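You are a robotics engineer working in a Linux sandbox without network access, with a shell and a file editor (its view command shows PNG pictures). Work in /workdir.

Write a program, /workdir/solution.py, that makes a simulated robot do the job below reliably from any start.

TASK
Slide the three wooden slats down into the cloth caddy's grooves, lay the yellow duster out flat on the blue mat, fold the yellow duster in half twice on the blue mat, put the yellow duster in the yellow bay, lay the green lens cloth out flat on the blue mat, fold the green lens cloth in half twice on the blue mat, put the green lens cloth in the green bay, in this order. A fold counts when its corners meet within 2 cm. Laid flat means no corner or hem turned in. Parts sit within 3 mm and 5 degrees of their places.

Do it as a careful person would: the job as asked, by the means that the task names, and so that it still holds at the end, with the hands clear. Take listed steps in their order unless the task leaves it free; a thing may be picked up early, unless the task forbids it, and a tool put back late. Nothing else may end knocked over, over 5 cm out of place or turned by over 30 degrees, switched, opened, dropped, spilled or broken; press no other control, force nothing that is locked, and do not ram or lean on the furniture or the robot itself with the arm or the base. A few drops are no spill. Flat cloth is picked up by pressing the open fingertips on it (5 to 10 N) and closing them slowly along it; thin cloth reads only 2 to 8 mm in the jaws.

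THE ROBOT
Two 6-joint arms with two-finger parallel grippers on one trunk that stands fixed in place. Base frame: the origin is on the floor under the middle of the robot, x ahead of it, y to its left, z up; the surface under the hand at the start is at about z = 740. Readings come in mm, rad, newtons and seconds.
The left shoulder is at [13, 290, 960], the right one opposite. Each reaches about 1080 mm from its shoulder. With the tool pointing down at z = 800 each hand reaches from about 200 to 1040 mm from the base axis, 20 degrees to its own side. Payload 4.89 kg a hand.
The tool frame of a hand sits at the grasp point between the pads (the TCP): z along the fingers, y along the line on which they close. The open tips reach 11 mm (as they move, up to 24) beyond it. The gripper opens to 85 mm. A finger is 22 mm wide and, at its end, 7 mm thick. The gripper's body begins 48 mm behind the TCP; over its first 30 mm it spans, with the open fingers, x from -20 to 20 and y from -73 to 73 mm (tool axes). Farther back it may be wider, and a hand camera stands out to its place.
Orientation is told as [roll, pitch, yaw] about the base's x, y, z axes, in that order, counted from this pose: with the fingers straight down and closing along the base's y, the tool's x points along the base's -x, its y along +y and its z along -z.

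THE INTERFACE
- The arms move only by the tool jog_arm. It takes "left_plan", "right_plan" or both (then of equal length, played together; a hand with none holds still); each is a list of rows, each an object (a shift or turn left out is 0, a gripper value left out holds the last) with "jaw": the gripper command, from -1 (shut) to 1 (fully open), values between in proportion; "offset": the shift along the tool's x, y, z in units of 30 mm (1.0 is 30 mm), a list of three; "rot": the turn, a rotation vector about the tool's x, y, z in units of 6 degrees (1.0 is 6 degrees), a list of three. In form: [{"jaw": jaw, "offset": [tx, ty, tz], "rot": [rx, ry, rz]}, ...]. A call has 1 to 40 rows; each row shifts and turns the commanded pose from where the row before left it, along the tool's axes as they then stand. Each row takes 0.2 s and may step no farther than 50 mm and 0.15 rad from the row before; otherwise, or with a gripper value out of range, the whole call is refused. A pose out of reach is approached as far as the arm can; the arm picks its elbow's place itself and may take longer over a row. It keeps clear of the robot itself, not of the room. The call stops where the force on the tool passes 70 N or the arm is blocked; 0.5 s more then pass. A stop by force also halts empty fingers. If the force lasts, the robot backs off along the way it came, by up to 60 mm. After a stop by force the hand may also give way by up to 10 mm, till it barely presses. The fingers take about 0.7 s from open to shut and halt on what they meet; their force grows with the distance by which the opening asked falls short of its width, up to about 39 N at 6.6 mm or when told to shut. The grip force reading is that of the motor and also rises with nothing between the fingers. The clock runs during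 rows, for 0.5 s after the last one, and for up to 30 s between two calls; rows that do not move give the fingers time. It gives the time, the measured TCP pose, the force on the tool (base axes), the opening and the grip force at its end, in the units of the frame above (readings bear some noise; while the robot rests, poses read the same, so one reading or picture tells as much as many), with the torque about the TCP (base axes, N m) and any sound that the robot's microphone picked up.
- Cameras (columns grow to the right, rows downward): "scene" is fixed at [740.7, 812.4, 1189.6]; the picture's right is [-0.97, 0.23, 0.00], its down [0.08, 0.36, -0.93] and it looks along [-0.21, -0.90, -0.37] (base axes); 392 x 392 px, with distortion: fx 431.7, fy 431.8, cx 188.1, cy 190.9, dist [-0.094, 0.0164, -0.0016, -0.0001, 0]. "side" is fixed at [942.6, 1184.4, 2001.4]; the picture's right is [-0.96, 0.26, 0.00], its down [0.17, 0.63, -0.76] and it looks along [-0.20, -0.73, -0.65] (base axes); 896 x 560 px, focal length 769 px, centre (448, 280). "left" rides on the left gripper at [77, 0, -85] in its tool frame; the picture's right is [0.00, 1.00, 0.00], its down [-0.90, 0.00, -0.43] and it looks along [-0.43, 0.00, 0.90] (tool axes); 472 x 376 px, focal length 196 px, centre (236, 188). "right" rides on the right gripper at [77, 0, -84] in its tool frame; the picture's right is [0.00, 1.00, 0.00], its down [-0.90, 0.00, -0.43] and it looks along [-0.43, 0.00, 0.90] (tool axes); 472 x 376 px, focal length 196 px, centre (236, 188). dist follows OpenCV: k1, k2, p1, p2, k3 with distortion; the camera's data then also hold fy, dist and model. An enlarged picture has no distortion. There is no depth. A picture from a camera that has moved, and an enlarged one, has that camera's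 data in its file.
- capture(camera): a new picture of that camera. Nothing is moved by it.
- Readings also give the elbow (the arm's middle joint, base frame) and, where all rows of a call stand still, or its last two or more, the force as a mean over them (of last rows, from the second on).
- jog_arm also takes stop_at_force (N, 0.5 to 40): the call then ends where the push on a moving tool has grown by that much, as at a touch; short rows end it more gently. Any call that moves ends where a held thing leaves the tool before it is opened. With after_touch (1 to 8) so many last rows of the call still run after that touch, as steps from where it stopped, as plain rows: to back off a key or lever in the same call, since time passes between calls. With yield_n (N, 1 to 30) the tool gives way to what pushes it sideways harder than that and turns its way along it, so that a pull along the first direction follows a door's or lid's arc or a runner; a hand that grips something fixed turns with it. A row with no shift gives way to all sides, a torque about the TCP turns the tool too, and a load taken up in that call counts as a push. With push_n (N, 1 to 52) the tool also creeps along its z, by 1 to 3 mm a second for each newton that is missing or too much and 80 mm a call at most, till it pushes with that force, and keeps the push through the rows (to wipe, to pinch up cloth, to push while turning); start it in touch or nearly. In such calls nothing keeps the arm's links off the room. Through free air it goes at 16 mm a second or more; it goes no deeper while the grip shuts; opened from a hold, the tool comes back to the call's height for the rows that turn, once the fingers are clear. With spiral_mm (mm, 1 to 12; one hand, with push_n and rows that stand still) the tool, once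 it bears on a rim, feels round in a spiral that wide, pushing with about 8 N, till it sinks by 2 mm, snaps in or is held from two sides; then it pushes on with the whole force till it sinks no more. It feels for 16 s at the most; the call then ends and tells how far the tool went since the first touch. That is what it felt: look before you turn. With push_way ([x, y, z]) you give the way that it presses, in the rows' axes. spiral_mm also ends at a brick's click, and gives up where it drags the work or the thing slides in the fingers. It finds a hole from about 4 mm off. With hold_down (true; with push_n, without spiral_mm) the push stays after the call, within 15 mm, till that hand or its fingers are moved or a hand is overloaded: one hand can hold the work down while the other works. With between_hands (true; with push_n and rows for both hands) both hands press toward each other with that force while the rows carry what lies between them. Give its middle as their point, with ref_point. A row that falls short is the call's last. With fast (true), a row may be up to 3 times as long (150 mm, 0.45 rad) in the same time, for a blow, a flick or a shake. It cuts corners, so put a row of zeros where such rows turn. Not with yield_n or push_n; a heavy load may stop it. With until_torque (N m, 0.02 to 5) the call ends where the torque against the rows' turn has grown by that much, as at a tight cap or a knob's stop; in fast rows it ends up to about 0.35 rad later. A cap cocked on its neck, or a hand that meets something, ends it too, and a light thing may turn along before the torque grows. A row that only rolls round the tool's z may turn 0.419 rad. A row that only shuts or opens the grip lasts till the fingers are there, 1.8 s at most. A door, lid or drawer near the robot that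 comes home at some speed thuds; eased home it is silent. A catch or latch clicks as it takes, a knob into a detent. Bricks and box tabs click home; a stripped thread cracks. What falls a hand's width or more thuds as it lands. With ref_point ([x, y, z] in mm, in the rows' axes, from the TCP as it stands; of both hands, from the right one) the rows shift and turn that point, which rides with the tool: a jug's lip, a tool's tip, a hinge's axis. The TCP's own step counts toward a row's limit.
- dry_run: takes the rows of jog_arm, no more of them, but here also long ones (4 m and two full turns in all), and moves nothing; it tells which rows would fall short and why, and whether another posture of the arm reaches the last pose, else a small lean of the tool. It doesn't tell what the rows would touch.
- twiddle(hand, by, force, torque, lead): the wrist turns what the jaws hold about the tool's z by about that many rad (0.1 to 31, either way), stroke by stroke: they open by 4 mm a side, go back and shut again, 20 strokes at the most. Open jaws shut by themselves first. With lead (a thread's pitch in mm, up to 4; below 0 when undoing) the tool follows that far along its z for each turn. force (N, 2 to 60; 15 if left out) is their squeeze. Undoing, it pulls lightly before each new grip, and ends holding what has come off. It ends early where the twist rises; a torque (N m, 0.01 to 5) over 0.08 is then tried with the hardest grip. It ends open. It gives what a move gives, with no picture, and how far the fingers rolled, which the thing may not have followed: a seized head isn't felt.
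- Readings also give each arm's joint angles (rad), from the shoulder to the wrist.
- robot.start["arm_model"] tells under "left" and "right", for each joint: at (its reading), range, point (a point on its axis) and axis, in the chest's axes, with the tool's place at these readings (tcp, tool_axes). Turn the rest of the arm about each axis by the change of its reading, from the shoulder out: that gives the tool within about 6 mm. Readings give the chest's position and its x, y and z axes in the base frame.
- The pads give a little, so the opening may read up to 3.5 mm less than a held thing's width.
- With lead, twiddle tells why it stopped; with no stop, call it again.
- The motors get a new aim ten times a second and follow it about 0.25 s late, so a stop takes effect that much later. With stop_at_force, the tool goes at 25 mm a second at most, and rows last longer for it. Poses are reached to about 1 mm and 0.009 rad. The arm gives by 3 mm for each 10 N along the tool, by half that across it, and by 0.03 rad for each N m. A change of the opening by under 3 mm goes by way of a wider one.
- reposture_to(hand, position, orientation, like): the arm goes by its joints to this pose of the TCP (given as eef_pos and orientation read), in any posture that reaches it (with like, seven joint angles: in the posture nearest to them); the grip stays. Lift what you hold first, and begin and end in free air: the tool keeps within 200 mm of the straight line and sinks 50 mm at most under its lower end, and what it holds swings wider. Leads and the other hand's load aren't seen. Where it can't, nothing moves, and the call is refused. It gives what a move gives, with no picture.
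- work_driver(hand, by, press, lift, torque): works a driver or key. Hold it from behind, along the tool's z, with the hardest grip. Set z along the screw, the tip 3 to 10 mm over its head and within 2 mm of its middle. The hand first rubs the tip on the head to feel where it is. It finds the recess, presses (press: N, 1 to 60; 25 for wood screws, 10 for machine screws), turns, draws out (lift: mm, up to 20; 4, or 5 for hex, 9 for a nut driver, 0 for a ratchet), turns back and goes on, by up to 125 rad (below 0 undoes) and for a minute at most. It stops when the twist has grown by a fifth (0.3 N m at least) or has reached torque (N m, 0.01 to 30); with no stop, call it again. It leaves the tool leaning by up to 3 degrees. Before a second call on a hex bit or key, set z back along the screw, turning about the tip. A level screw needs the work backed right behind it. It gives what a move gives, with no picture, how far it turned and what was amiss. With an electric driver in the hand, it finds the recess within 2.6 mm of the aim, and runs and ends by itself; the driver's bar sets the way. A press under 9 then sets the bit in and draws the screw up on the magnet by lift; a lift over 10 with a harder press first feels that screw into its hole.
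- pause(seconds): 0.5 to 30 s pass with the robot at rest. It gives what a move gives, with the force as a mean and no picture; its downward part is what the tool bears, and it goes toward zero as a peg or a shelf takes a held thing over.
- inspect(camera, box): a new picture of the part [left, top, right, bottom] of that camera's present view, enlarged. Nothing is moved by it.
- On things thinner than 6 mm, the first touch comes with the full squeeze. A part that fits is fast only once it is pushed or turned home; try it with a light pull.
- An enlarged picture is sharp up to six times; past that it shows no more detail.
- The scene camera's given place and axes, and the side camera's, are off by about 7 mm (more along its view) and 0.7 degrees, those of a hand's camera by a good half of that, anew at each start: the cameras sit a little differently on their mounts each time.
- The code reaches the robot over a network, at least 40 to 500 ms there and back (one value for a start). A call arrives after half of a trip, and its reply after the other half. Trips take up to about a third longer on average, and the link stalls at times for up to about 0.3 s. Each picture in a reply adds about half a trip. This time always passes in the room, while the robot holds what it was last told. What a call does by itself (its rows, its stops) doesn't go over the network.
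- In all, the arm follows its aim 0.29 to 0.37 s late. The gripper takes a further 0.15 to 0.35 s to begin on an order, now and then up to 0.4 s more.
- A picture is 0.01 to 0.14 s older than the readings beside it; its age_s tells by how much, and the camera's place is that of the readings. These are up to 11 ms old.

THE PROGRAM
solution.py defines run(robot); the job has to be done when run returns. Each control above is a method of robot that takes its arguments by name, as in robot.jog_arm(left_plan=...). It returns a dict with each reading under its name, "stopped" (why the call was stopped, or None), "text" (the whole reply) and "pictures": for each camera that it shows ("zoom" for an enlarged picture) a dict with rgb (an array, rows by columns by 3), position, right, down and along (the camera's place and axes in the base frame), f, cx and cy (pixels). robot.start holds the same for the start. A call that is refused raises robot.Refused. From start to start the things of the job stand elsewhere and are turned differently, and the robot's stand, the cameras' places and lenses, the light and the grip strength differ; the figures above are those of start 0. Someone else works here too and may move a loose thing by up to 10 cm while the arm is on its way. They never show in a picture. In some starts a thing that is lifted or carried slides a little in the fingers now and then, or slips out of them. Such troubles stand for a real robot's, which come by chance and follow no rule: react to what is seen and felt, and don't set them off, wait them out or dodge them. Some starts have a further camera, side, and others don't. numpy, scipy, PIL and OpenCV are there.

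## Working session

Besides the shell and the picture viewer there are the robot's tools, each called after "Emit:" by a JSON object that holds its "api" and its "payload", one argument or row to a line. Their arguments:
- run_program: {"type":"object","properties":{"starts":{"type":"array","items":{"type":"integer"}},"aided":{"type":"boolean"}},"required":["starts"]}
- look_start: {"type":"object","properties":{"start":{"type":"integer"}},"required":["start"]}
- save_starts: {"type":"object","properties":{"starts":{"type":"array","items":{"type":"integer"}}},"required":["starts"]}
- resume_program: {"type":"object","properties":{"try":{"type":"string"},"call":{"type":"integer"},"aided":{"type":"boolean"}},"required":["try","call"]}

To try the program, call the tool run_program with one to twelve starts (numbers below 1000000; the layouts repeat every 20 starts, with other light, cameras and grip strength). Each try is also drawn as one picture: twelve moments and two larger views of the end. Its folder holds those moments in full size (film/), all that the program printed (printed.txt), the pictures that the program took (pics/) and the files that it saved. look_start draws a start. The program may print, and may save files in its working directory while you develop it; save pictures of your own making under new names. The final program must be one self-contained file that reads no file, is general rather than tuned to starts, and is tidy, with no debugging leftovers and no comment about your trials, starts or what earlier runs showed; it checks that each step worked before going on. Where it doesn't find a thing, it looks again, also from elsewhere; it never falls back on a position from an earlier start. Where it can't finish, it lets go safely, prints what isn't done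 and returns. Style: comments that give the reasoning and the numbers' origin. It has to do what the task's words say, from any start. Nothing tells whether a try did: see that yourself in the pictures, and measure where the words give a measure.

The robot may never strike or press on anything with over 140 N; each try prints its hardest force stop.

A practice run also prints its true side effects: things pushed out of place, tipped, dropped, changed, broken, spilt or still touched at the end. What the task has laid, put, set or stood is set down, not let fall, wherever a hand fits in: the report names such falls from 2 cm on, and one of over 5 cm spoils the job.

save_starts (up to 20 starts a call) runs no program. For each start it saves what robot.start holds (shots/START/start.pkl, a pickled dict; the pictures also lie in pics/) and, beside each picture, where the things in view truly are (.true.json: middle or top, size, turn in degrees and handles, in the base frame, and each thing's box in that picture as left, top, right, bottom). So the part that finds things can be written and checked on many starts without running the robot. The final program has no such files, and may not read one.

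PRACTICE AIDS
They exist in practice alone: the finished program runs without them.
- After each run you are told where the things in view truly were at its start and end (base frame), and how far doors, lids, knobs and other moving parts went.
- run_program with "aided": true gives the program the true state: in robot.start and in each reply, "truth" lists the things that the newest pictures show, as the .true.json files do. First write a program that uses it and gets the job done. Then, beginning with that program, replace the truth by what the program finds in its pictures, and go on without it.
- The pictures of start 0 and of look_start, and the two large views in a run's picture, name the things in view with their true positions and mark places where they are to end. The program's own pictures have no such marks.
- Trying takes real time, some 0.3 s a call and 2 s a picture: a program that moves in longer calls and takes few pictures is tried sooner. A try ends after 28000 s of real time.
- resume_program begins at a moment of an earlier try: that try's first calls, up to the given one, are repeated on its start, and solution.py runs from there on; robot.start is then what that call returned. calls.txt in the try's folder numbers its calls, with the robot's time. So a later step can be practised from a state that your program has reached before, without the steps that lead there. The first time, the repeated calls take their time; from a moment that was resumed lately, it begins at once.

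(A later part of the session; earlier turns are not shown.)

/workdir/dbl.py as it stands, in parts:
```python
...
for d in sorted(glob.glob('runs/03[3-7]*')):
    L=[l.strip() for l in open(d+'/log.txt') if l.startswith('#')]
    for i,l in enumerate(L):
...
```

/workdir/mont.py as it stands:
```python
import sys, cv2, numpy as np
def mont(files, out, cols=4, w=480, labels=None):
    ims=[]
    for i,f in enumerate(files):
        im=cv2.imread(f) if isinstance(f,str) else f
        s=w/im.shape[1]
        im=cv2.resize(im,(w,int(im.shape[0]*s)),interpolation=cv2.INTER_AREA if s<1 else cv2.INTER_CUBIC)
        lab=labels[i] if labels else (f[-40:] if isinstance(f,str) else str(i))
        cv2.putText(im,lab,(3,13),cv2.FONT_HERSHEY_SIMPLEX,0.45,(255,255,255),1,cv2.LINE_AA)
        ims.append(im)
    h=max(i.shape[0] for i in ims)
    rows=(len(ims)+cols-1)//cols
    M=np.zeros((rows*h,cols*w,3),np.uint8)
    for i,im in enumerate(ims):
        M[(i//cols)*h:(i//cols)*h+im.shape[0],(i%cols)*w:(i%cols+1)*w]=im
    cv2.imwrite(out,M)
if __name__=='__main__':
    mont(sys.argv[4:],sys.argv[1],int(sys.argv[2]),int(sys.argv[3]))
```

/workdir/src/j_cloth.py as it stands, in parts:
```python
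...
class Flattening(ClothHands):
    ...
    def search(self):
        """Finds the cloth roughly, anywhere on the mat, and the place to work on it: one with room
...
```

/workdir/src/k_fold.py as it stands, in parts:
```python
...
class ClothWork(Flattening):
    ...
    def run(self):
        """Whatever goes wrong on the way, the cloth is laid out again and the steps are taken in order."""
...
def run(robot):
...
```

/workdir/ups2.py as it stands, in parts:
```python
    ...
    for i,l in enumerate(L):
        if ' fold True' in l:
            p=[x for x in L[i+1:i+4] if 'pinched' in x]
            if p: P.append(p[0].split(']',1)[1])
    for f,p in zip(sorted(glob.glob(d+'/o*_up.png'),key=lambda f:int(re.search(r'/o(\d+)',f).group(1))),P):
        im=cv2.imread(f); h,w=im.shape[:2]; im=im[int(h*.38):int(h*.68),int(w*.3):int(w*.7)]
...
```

```bash
cd /workdir; python3 - <<'EOF'
import glob,re,sys,cv2,numpy as np
ims=[]
for d in sorted(glob.glob('runs/03[78]*')):
    L=[l.strip() for l in open(d+'/log.txt') if l.startswith('#')]
    P=[]
    for i,l in enumerate(L):
        if ' fold True' in l:
            p=[x for x in L[i+1:i+4] if 'pinched' in x]
            first='fold False' in ' '.join(L[i-5:i]) 
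            if p: P.append((p[0].split(']',1)[1],first))
    for f,(p,first) in zip(sorted(glob.glob(d+'/o*_up.png'),key=lambda f:int(re.search(r'/o(\d+)',f).group(1))),P):
        v=[float(x) for x in re.findall(r'[\d.]+',p)]
        if not first or v[2]>2.9: continue
        im=cv2.imread(f); h,w=im.shape[:2]; im=im[int(h*.2):int(h*.8),int(w*.1):int(w*.9)]
        im=cv2.resize(im,(480,290),interpolation=cv2.INTER_CUBIC); im=(255*(im/255.)**0.7).astype(np.uint8)
        cv2.putText(im,d[-2:]+p,(2,14),0,0.5,(255,255,255),1,cv2.LINE_AA); ims.append((v[0],im))
ims=[i for v,i in sorted(ims,key=lambda x:x[0])][:28]
while len(ims)%4: ims.append(ims[0]*0)
cv2.imwrite('v/m.png',np.vstack([np.hstack(ims[i:i+4]) for i in range(0,len(ims),4)]))
EOF
```

```text
(no output)
```

View /workdir/v/m.png

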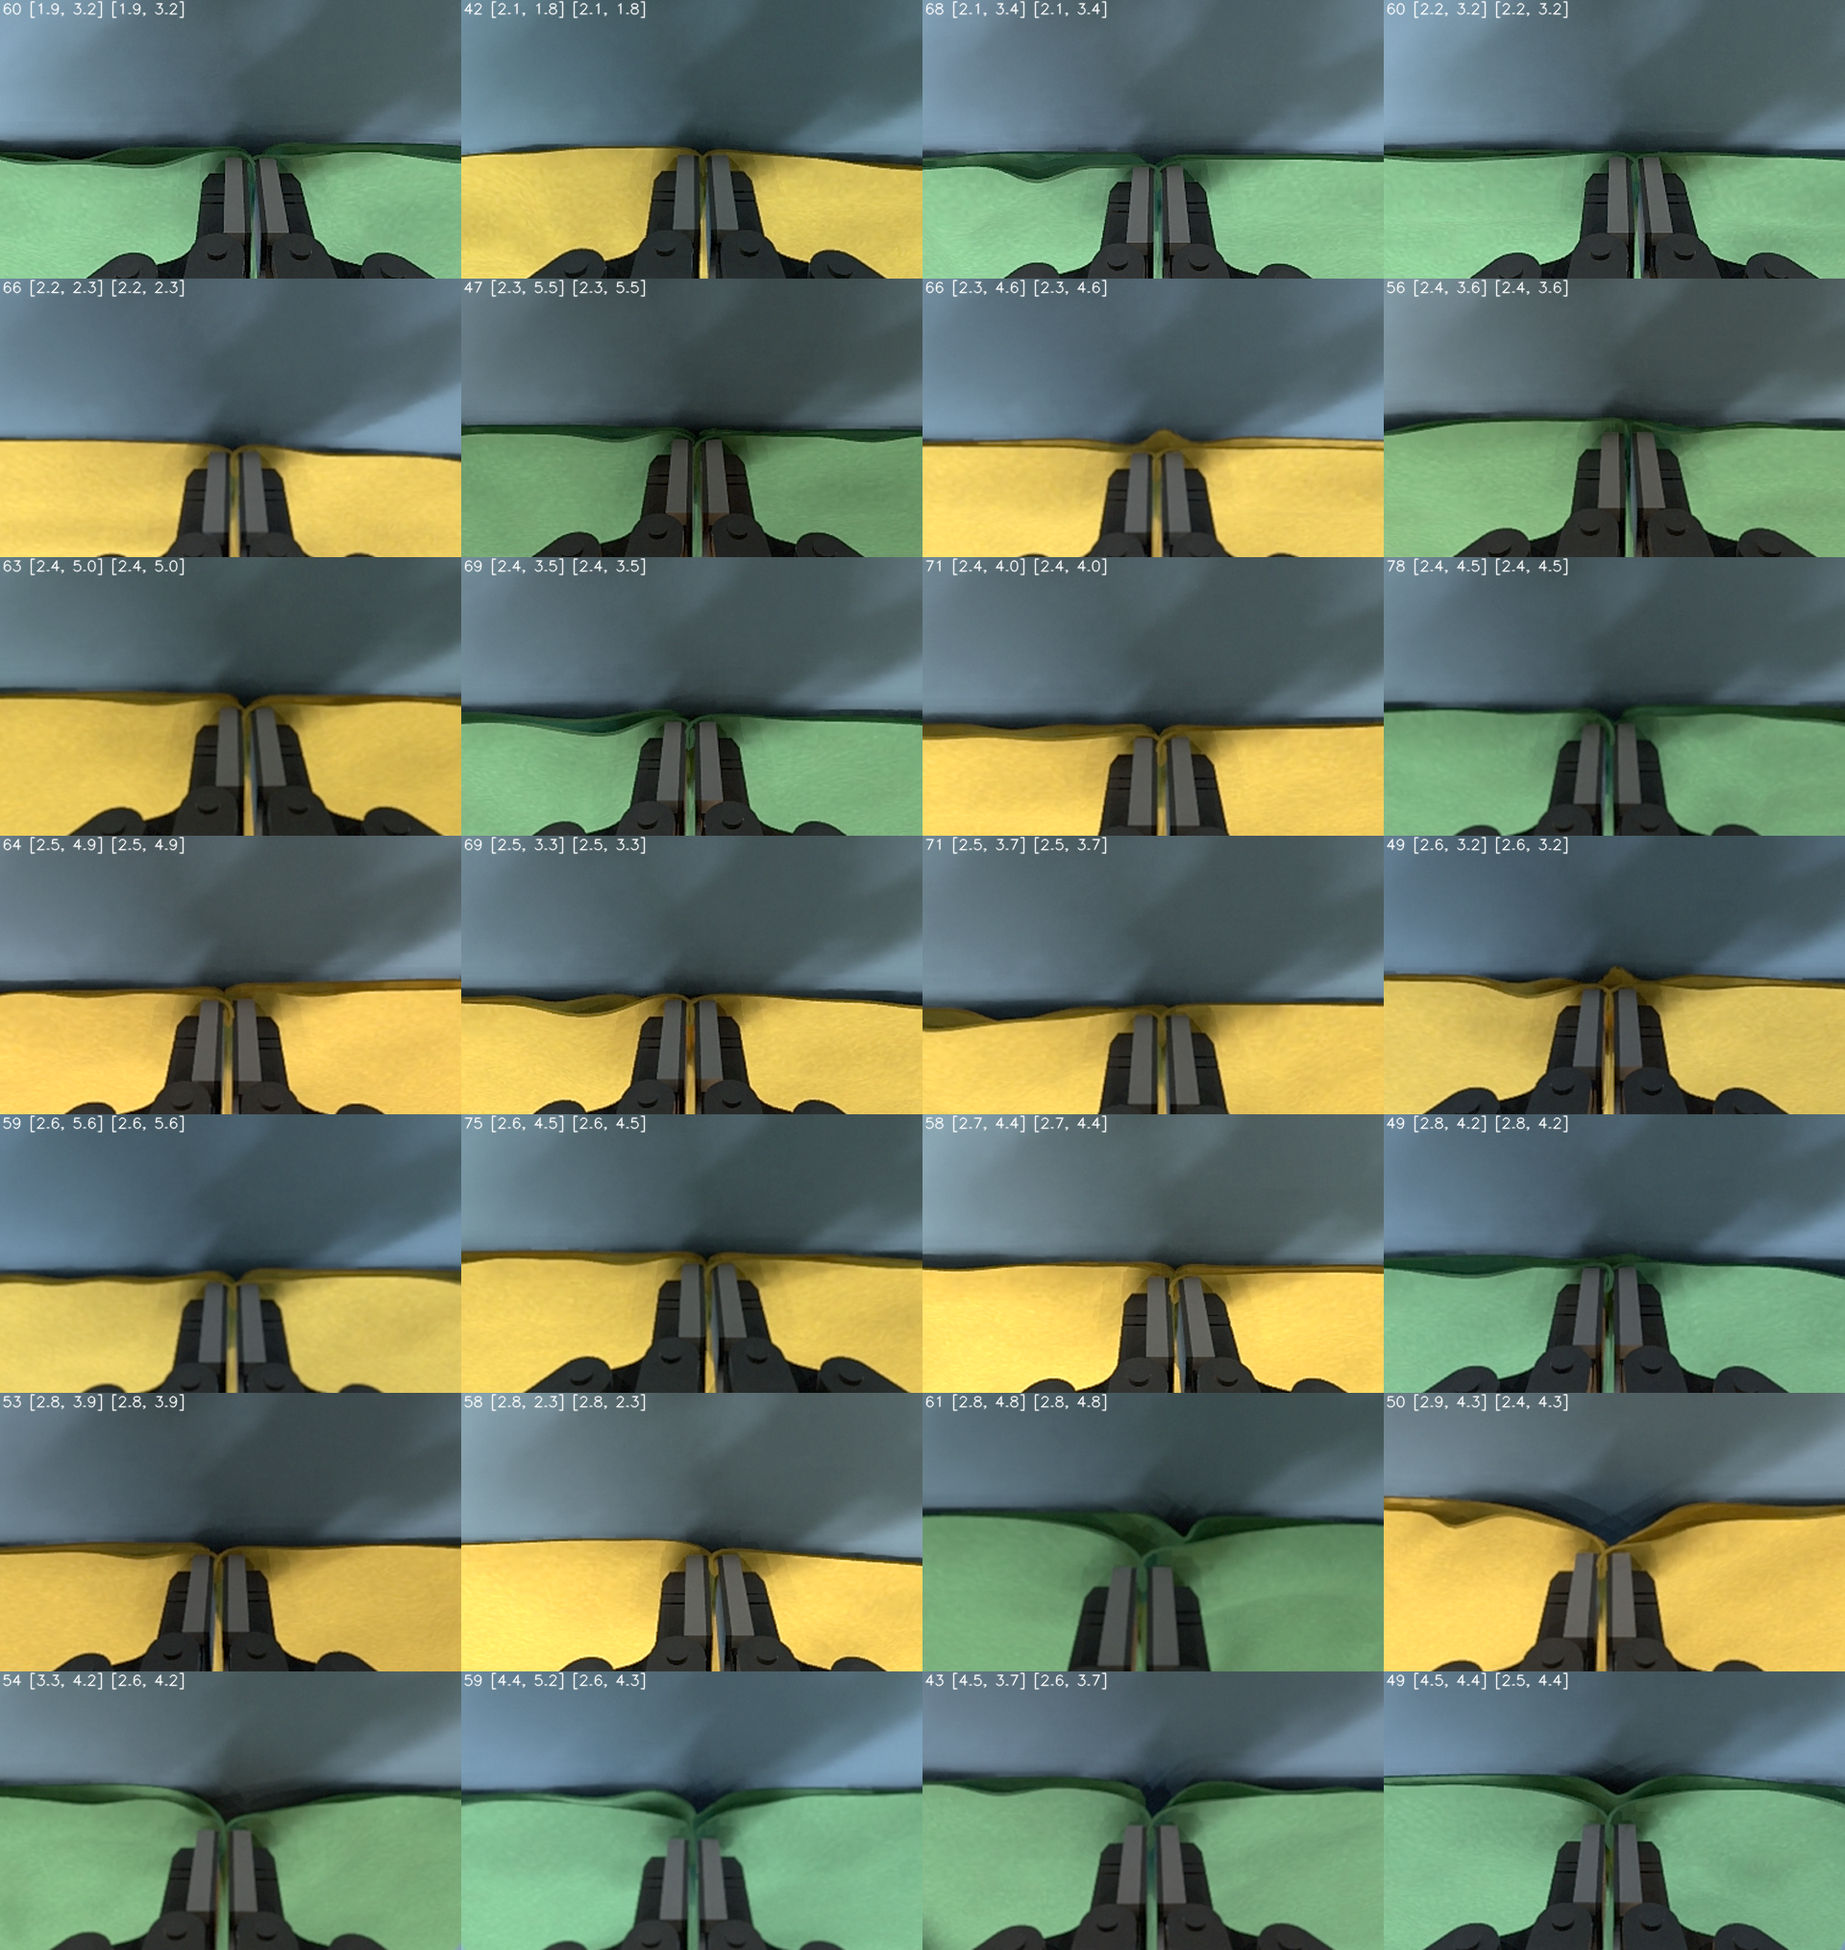

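```bash
cd /workdir; python3 - <<'EOF'
import glob,re,sys,cv2,numpy as np
def tile(f,t):
    im=cv2.imread(f); h,w=im.shape[:2]; im=im[int(h*.25):int(h*.75),int(w*.15):int(w*.85)]
    im=cv2.resize(im,(380,215),interpolation=cv2.INTER_CUBIC); im=(255*(im/255.)**0.8).astype(np.uint8)
    cv2.putText(im,t,(2,14),0,0.5,(255,255,255),1,cv2.LINE_AA); return im
A=[];B=[]
for d in sorted(glob.glob('runs/036*')):
    for l in open(d+'/log.txt'):
        if 'RESULT' in l:
            tag=l.split()[2]; v=[float(x) for x in re.findall(r'[\d.]+',l.split(']')[-1])]
            if tag.endswith('V8'): B.append(tile(glob.glob(d+'/o*_'+tag+'half.png')[0],'half '+tag+str(v)))
            elif v[0]<2.85: A.append(tile(glob.glob(d+'/o*_'+tag+'up.png')[0],tag+str(v)))
ims=A+B
while len(ims)%5: ims.append(ims[0]*0)
cv2.imwrite('v/m.png',np.vstack([np.hstack(ims[i:i+5]) for i in range(0,len(ims),5)]))
EOF
```

```text
(no output)
```

View /workdir/v/m.png

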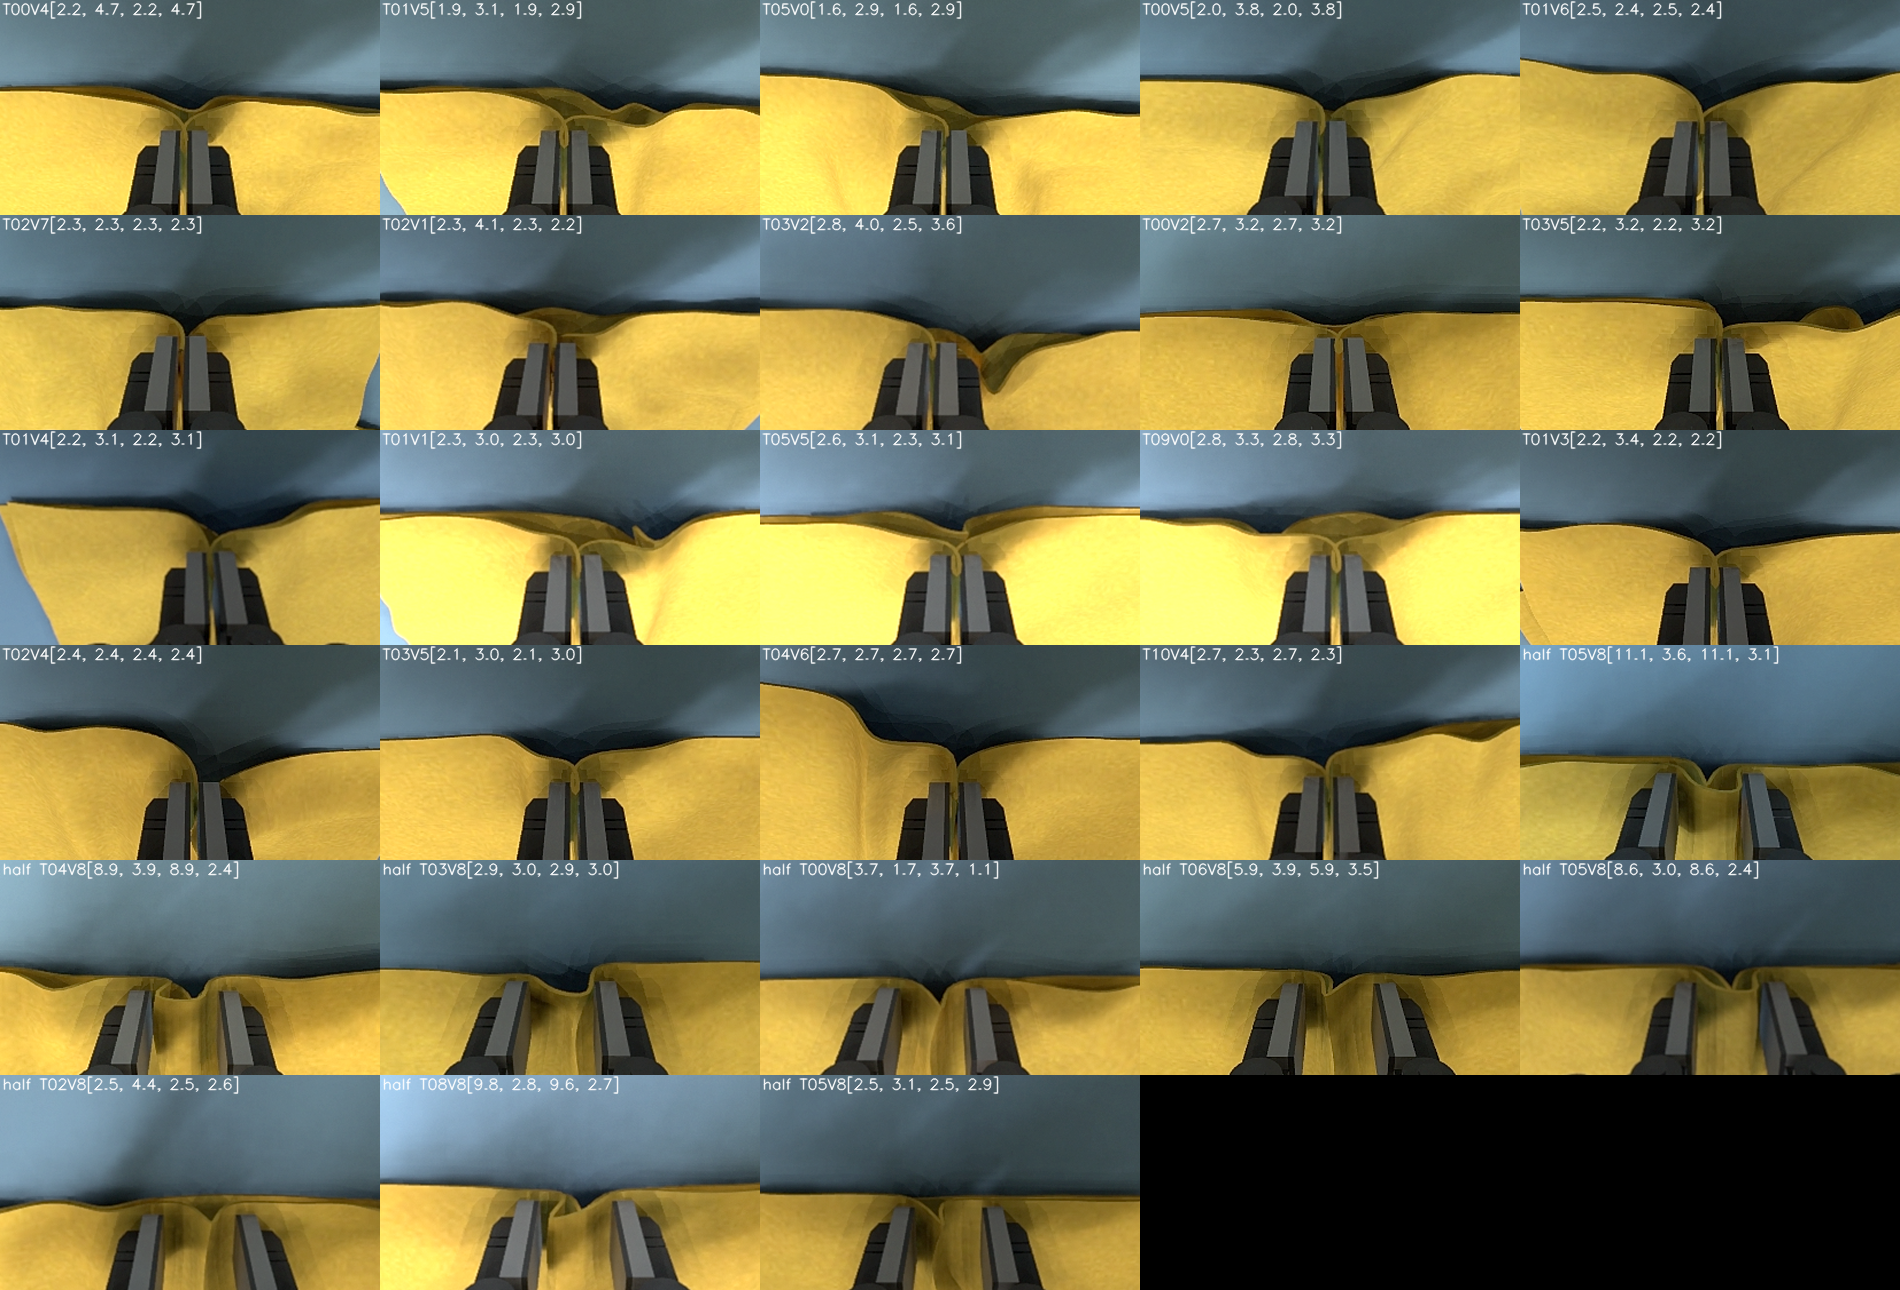

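```bash
cd /workdir; grep "IN BAY" runs/038*/log.txt | cut -c10-200; grep -h -A3 " stow " runs/038*/log.txt | grep "^#" | grep -v stow | head -0; for s in 64 72 78; do grep "^#" runs/038_start$s/log.txt | grep -A3 " stow " | cut -c1-140; done; python3 - <<'EOF'
import glob,re,subprocess
fs=[]
for s in (64,72,78):
    B=sorted(glob.glob('runs/038_start%d/o*_bay.png'%s),key=lambda f:int(re.search(r'/o(\d+)',f).group(1)))
    for b in B[(s!=64):]:
        n=int(re.search(r'/o(\d+)',b).group(1))
        fs+=['runs/038_start%d/o%02d%s.png'%(s,n+k,t) for k,t in((-4,''),(-3,'_grip'),(-2,'_carry'),(-1,'_laid'),(0,'_bay'))]
subprocess.run(['python3','mont.py','v/m.png','5','380']+fs)
EOF
```

```text
start60/log.txt:#t=337 IN BAY -11 1.01 0 [132. 135. 143. 134.] [2. 2. 3. 4.] [2. 2. 1. 3.] 5 TRUE d[132 134 136 137 189 192] z[14 13 11 14] top 20.0
start60/log.txt:#t=1456 IN BAY -2 0.98 0 [130. 135. 138. 133.] [2. 1. 2. 5.] [1. 4. 3. 3.] 3 TRUE d[132 134 134 136 187 192] z[ 6 15 16 16] top 27.0
start61/log.txt:#t=462 IN BAY -10 0.99 0 [139. 133. 137. 135.] [9. 2. 3. 2.] [2. 1. 1. 9.] 2 TRUE d[134 135 137 137 190 194] z[16 14 11  9] top 20.0
start61/log.txt:#t=1304 IN BAY -10 1.03 0 [135. 139. 142. 136.] [3. 3. 7. 1.] [1. 4. 2. 1.] 5 TRUE d[130 137 138 140 191 195] z[10 16 12  6] top 24.0
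start63/log.txt:#t=535 IN BAY -9 1.01 48 [130. 141. 144. 132.] [1. 2. 5. 8.] [1. 1. 4. 6.] 7 TRUE d[130 135 137 141 191 193] z[ 5 13 12 10] top 28.0
start64/log.txt:#t=872 IN BAY -10 1.05 127 [130. 137. 157. 139.] [ 1.  1. 22.  7.] [ 3. 15. 13.  3.] 9 TRUE d[131 136 137 141 191 194] z[ 5 11  5  8] top 28.0
start64/log.txt:#t=1163 IN BAY 42 1.28 1446 [169. 203. 123. 207.] [18. 60.  1.  5.] [50. 53.  9.  9.] 33 TRUE d[ 89 100 178 195 206 231] z[40 11 15 41] top 67.0
start68/log.txt:#t=336 IN BAY -8 1.01 0 [139. 136. 132. 138.] [6. 1. 1. 2.] [1. 2. 2. 4.] 2 TRUE d[135 135 136 139 191 194] z[ 5 15 14  9] top 21.0
start69/log.txt:#t=524 IN BAY -7 1.01 0 [132. 141. 137. 133.] [3. 3. 4. 5.] [1. 1. 4. 4.] 4 TRUE d[132 133 135 145 191 193] z[ 5 14 11 14] top 22.0
start69/log.txt:#t=800 IN BAY -10 1.0 49 [131. 137. 141. 139.] [ 1.  5.  2. 12.] [2. 1. 7. 5.] 6 TRUE d[129 136 137 139 190 193] z[ 5 12  5  5] top 22.0
start71/log.txt:#t=1011 IN BAY -5 1.03 0 [133. 137. 146. 139.] [ 2.  2. 10. 13.] [3. 8. 7. 6.] 3 TRUE d[130 130 140 140 190 190] z[10 16  5 16] top 35.0
start71/log.txt:#t=1378 IN BAY -7 1.0 0 [136. 136. 135. 133.] [4. 2. 3. 0.] [2. 2. 1. 1.] 1 TRUE d[131 136 137 137 190 193] z[16 10 17 13] top 23.0
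start72/log.txt:#t=493 IN BAY 2 1.02 0 [132. 140. 145. 133.] [1. 1. 9. 4.] [1. 3. 3. 3.] 5 TRUE d[130 134 136 139 191 191] z[ 5 13 17 15] top 26.0
start72/log.txt:#t=968 IN BAY 41 1.11 1687 [138. 178. 108. 198.] [34. 27. 12.  5.] [29. 22.  7. 25.] 15 TRUE d[ 71  93 165 185 202 214] z[17 10 14 30] top 54.0
start75/log.txt:#t=601 IN BAY -3 1.0 0 [132. 136. 140. 132.] [4. 1. 6. 3.] [1. 2. 4. 3.] 3 TRUE d[132 132 135 144 191 193] z[ 7 11 17  7] top 21.0
start77/log.txt:#t=528 IN BAY -10 1.0 0 [130. 140. 138. 133.] [1. 2. 5. 4.] [1. 1. 4. 3.] 3 TRUE d[132 136 138 140 191 195] z[ 5 15  8  7] top 22.0
start77/log.txt:#t=878 IN BAY -11 0.97 6 [126. 142. 141. 130.] [6. 3. 6. 6.] [5. 2. 1. 4.] 7 TRUE d[122 126 133 135 181 184] z[15 13  5  8] top 30.0
start78/log.txt:#t=492 IN BAY -3 1.01 0 [131. 138. 141. 134.] [2. 1. 8. 4.] [3. 2. 2. 5.] 3 TRUE d[129 134 136 141 190 192] z[ 7 11 15  9] top 22.0
start78/log.txt:#t=842 IN BAY -7 1.04 305 [133. 136. 152. 139.] [ 2.  3. 17.  5.] [ 1. 14.  9.  1.] 6 TRUE d[133 135 138 139 191 194] z[ 5 16  5  9] top 23.0
start78/log.txt:#t=1158 IN BAY -5 1.02 171 [131. 146. 141. 129.] [2. 3. 9. 6.] [1. 4. 6. 5.] 7 TRUE d[129 130 133 136 182 191] z[20 12 19 15] top 36.0
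#t=841 stow -0.013622920746629408 {'right': 3.141592653589793} {'right': 0.0} 1.578140893185672 {'right': 0.0}
#t=854 pinched ['right'] [3.3] [2.8]
#t=859 over bay [  0   0 169   0   0   0   0] 2.8
#t=872 IN BAY -10 1.05 127 [130. 137. 157. 139.] [ 1.  1. 22.  7.] [ 3. 15. 13.  3.] 9 TRUE d[131 136 137 141 191 194] z[ 5 11  5  8] top 28
--
#t=1132 stow -0.006132752339050196 {'right': 3.141592653589793} {'right': 0.0} 1.5775048278729424 {'right': 0.0}
#t=1145 pinched ['right'] [9.8] [8.5]
#t=1150 over bay [  0   0 169   0   0   0   0] 2.8
#t=1163 IN BAY 42 1.28 1446 [169. 203. 123. 207.] [18. 60.  1.  5.] [50. 53.  9.  9.] 33 TRUE d[ 89 100 178 195 206 231] z[40 11 15 41] top 
#t=465 stow -0.013437663013125434 {'right': 3.141592653589793} {'right': 0.0} 1.5698893515091714 {'right': 0.0}
#t=477 pinched ['right'] [7.6] [5.2]
#t=482 over bay [  0   0 169   0   0   0   0] 5.2
#t=493 IN BAY 2 1.02 0 [132. 140. 145. 133.] [1. 1. 9. 4.] [1. 3. 3. 3.] 5 TRUE d[130 134 136 139 191 191] z[ 5 13 17 15] top 26.0
--
#t=940 stow -0.00999966668666552 {'right': 3.141592653589793} {'right': 0.0} 1.5713144702980548 {'right': 0.0}
#t=952 pinched ['right'] [9.9] [9.5]
#t=957 over bay [  0   0   0 169   0   0   0] 9.9
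#t=968 IN BAY 41 1.11 1687 [138. 178. 108. 198.] [34. 27. 12.  5.] [29. 22.  7. 25.] 15 TRUE d[ 71  93 165 185 202 214] z[17 10 14 30] top 5
#t=460 stow -0.006196199864433982 {'right': 3.141592653589793} {'right': 0.0} 1.602720433121379 {'right': 0.0}
#t=474 pinched ['right'] [8.0] [4.1]
#t=479 over bay [  0   0 169   0   0   0   0] 4.1
#t=492 IN BAY -3 1.01 0 [131. 138. 141. 134.] [2. 1. 8. 4.] [3. 2. 2. 5.] 3 TRUE d[129 134 136 141 190 192] z[ 7 11 15  9] top 22.0
--
#t=809 stow 0.011232218302208885 {'right': 3.141592653589793} {'right': 0.0} 1.6030385623083871 {'right': 0.0}
#t=823 pinched ['right'] [7.3] [4.2]
#t=828 over bay [  0   0   0 169   0   0   0] 4.2
#t=842 IN BAY -7 1.04 305 [133. 136. 152. 139.] [ 2.  3. 17.  5.] [ 1. 14.  9.  1.] 6 TRUE d[133 135 138 139 191 194] z[ 5 16  5  9] top 23.
--
#t=1125 stow -0.009999666686665076 {'right': 3.141592653589793} {'right': 0.0} 1.603289180728884 {'right': 0.0}
#t=1139 pinched ['right'] [5.7] [3.7]
#t=1145 over bay [  0   0   0 169   0   0   0] 3.7
#t=1158 IN BAY -5 1.02 171 [131. 146. 141. 129.] [2. 3. 9. 6.] [1. 4. 6. 5.] 7 TRUE d[129 130 133 136 182 191] z[20 12 19 15] top 36.0
```

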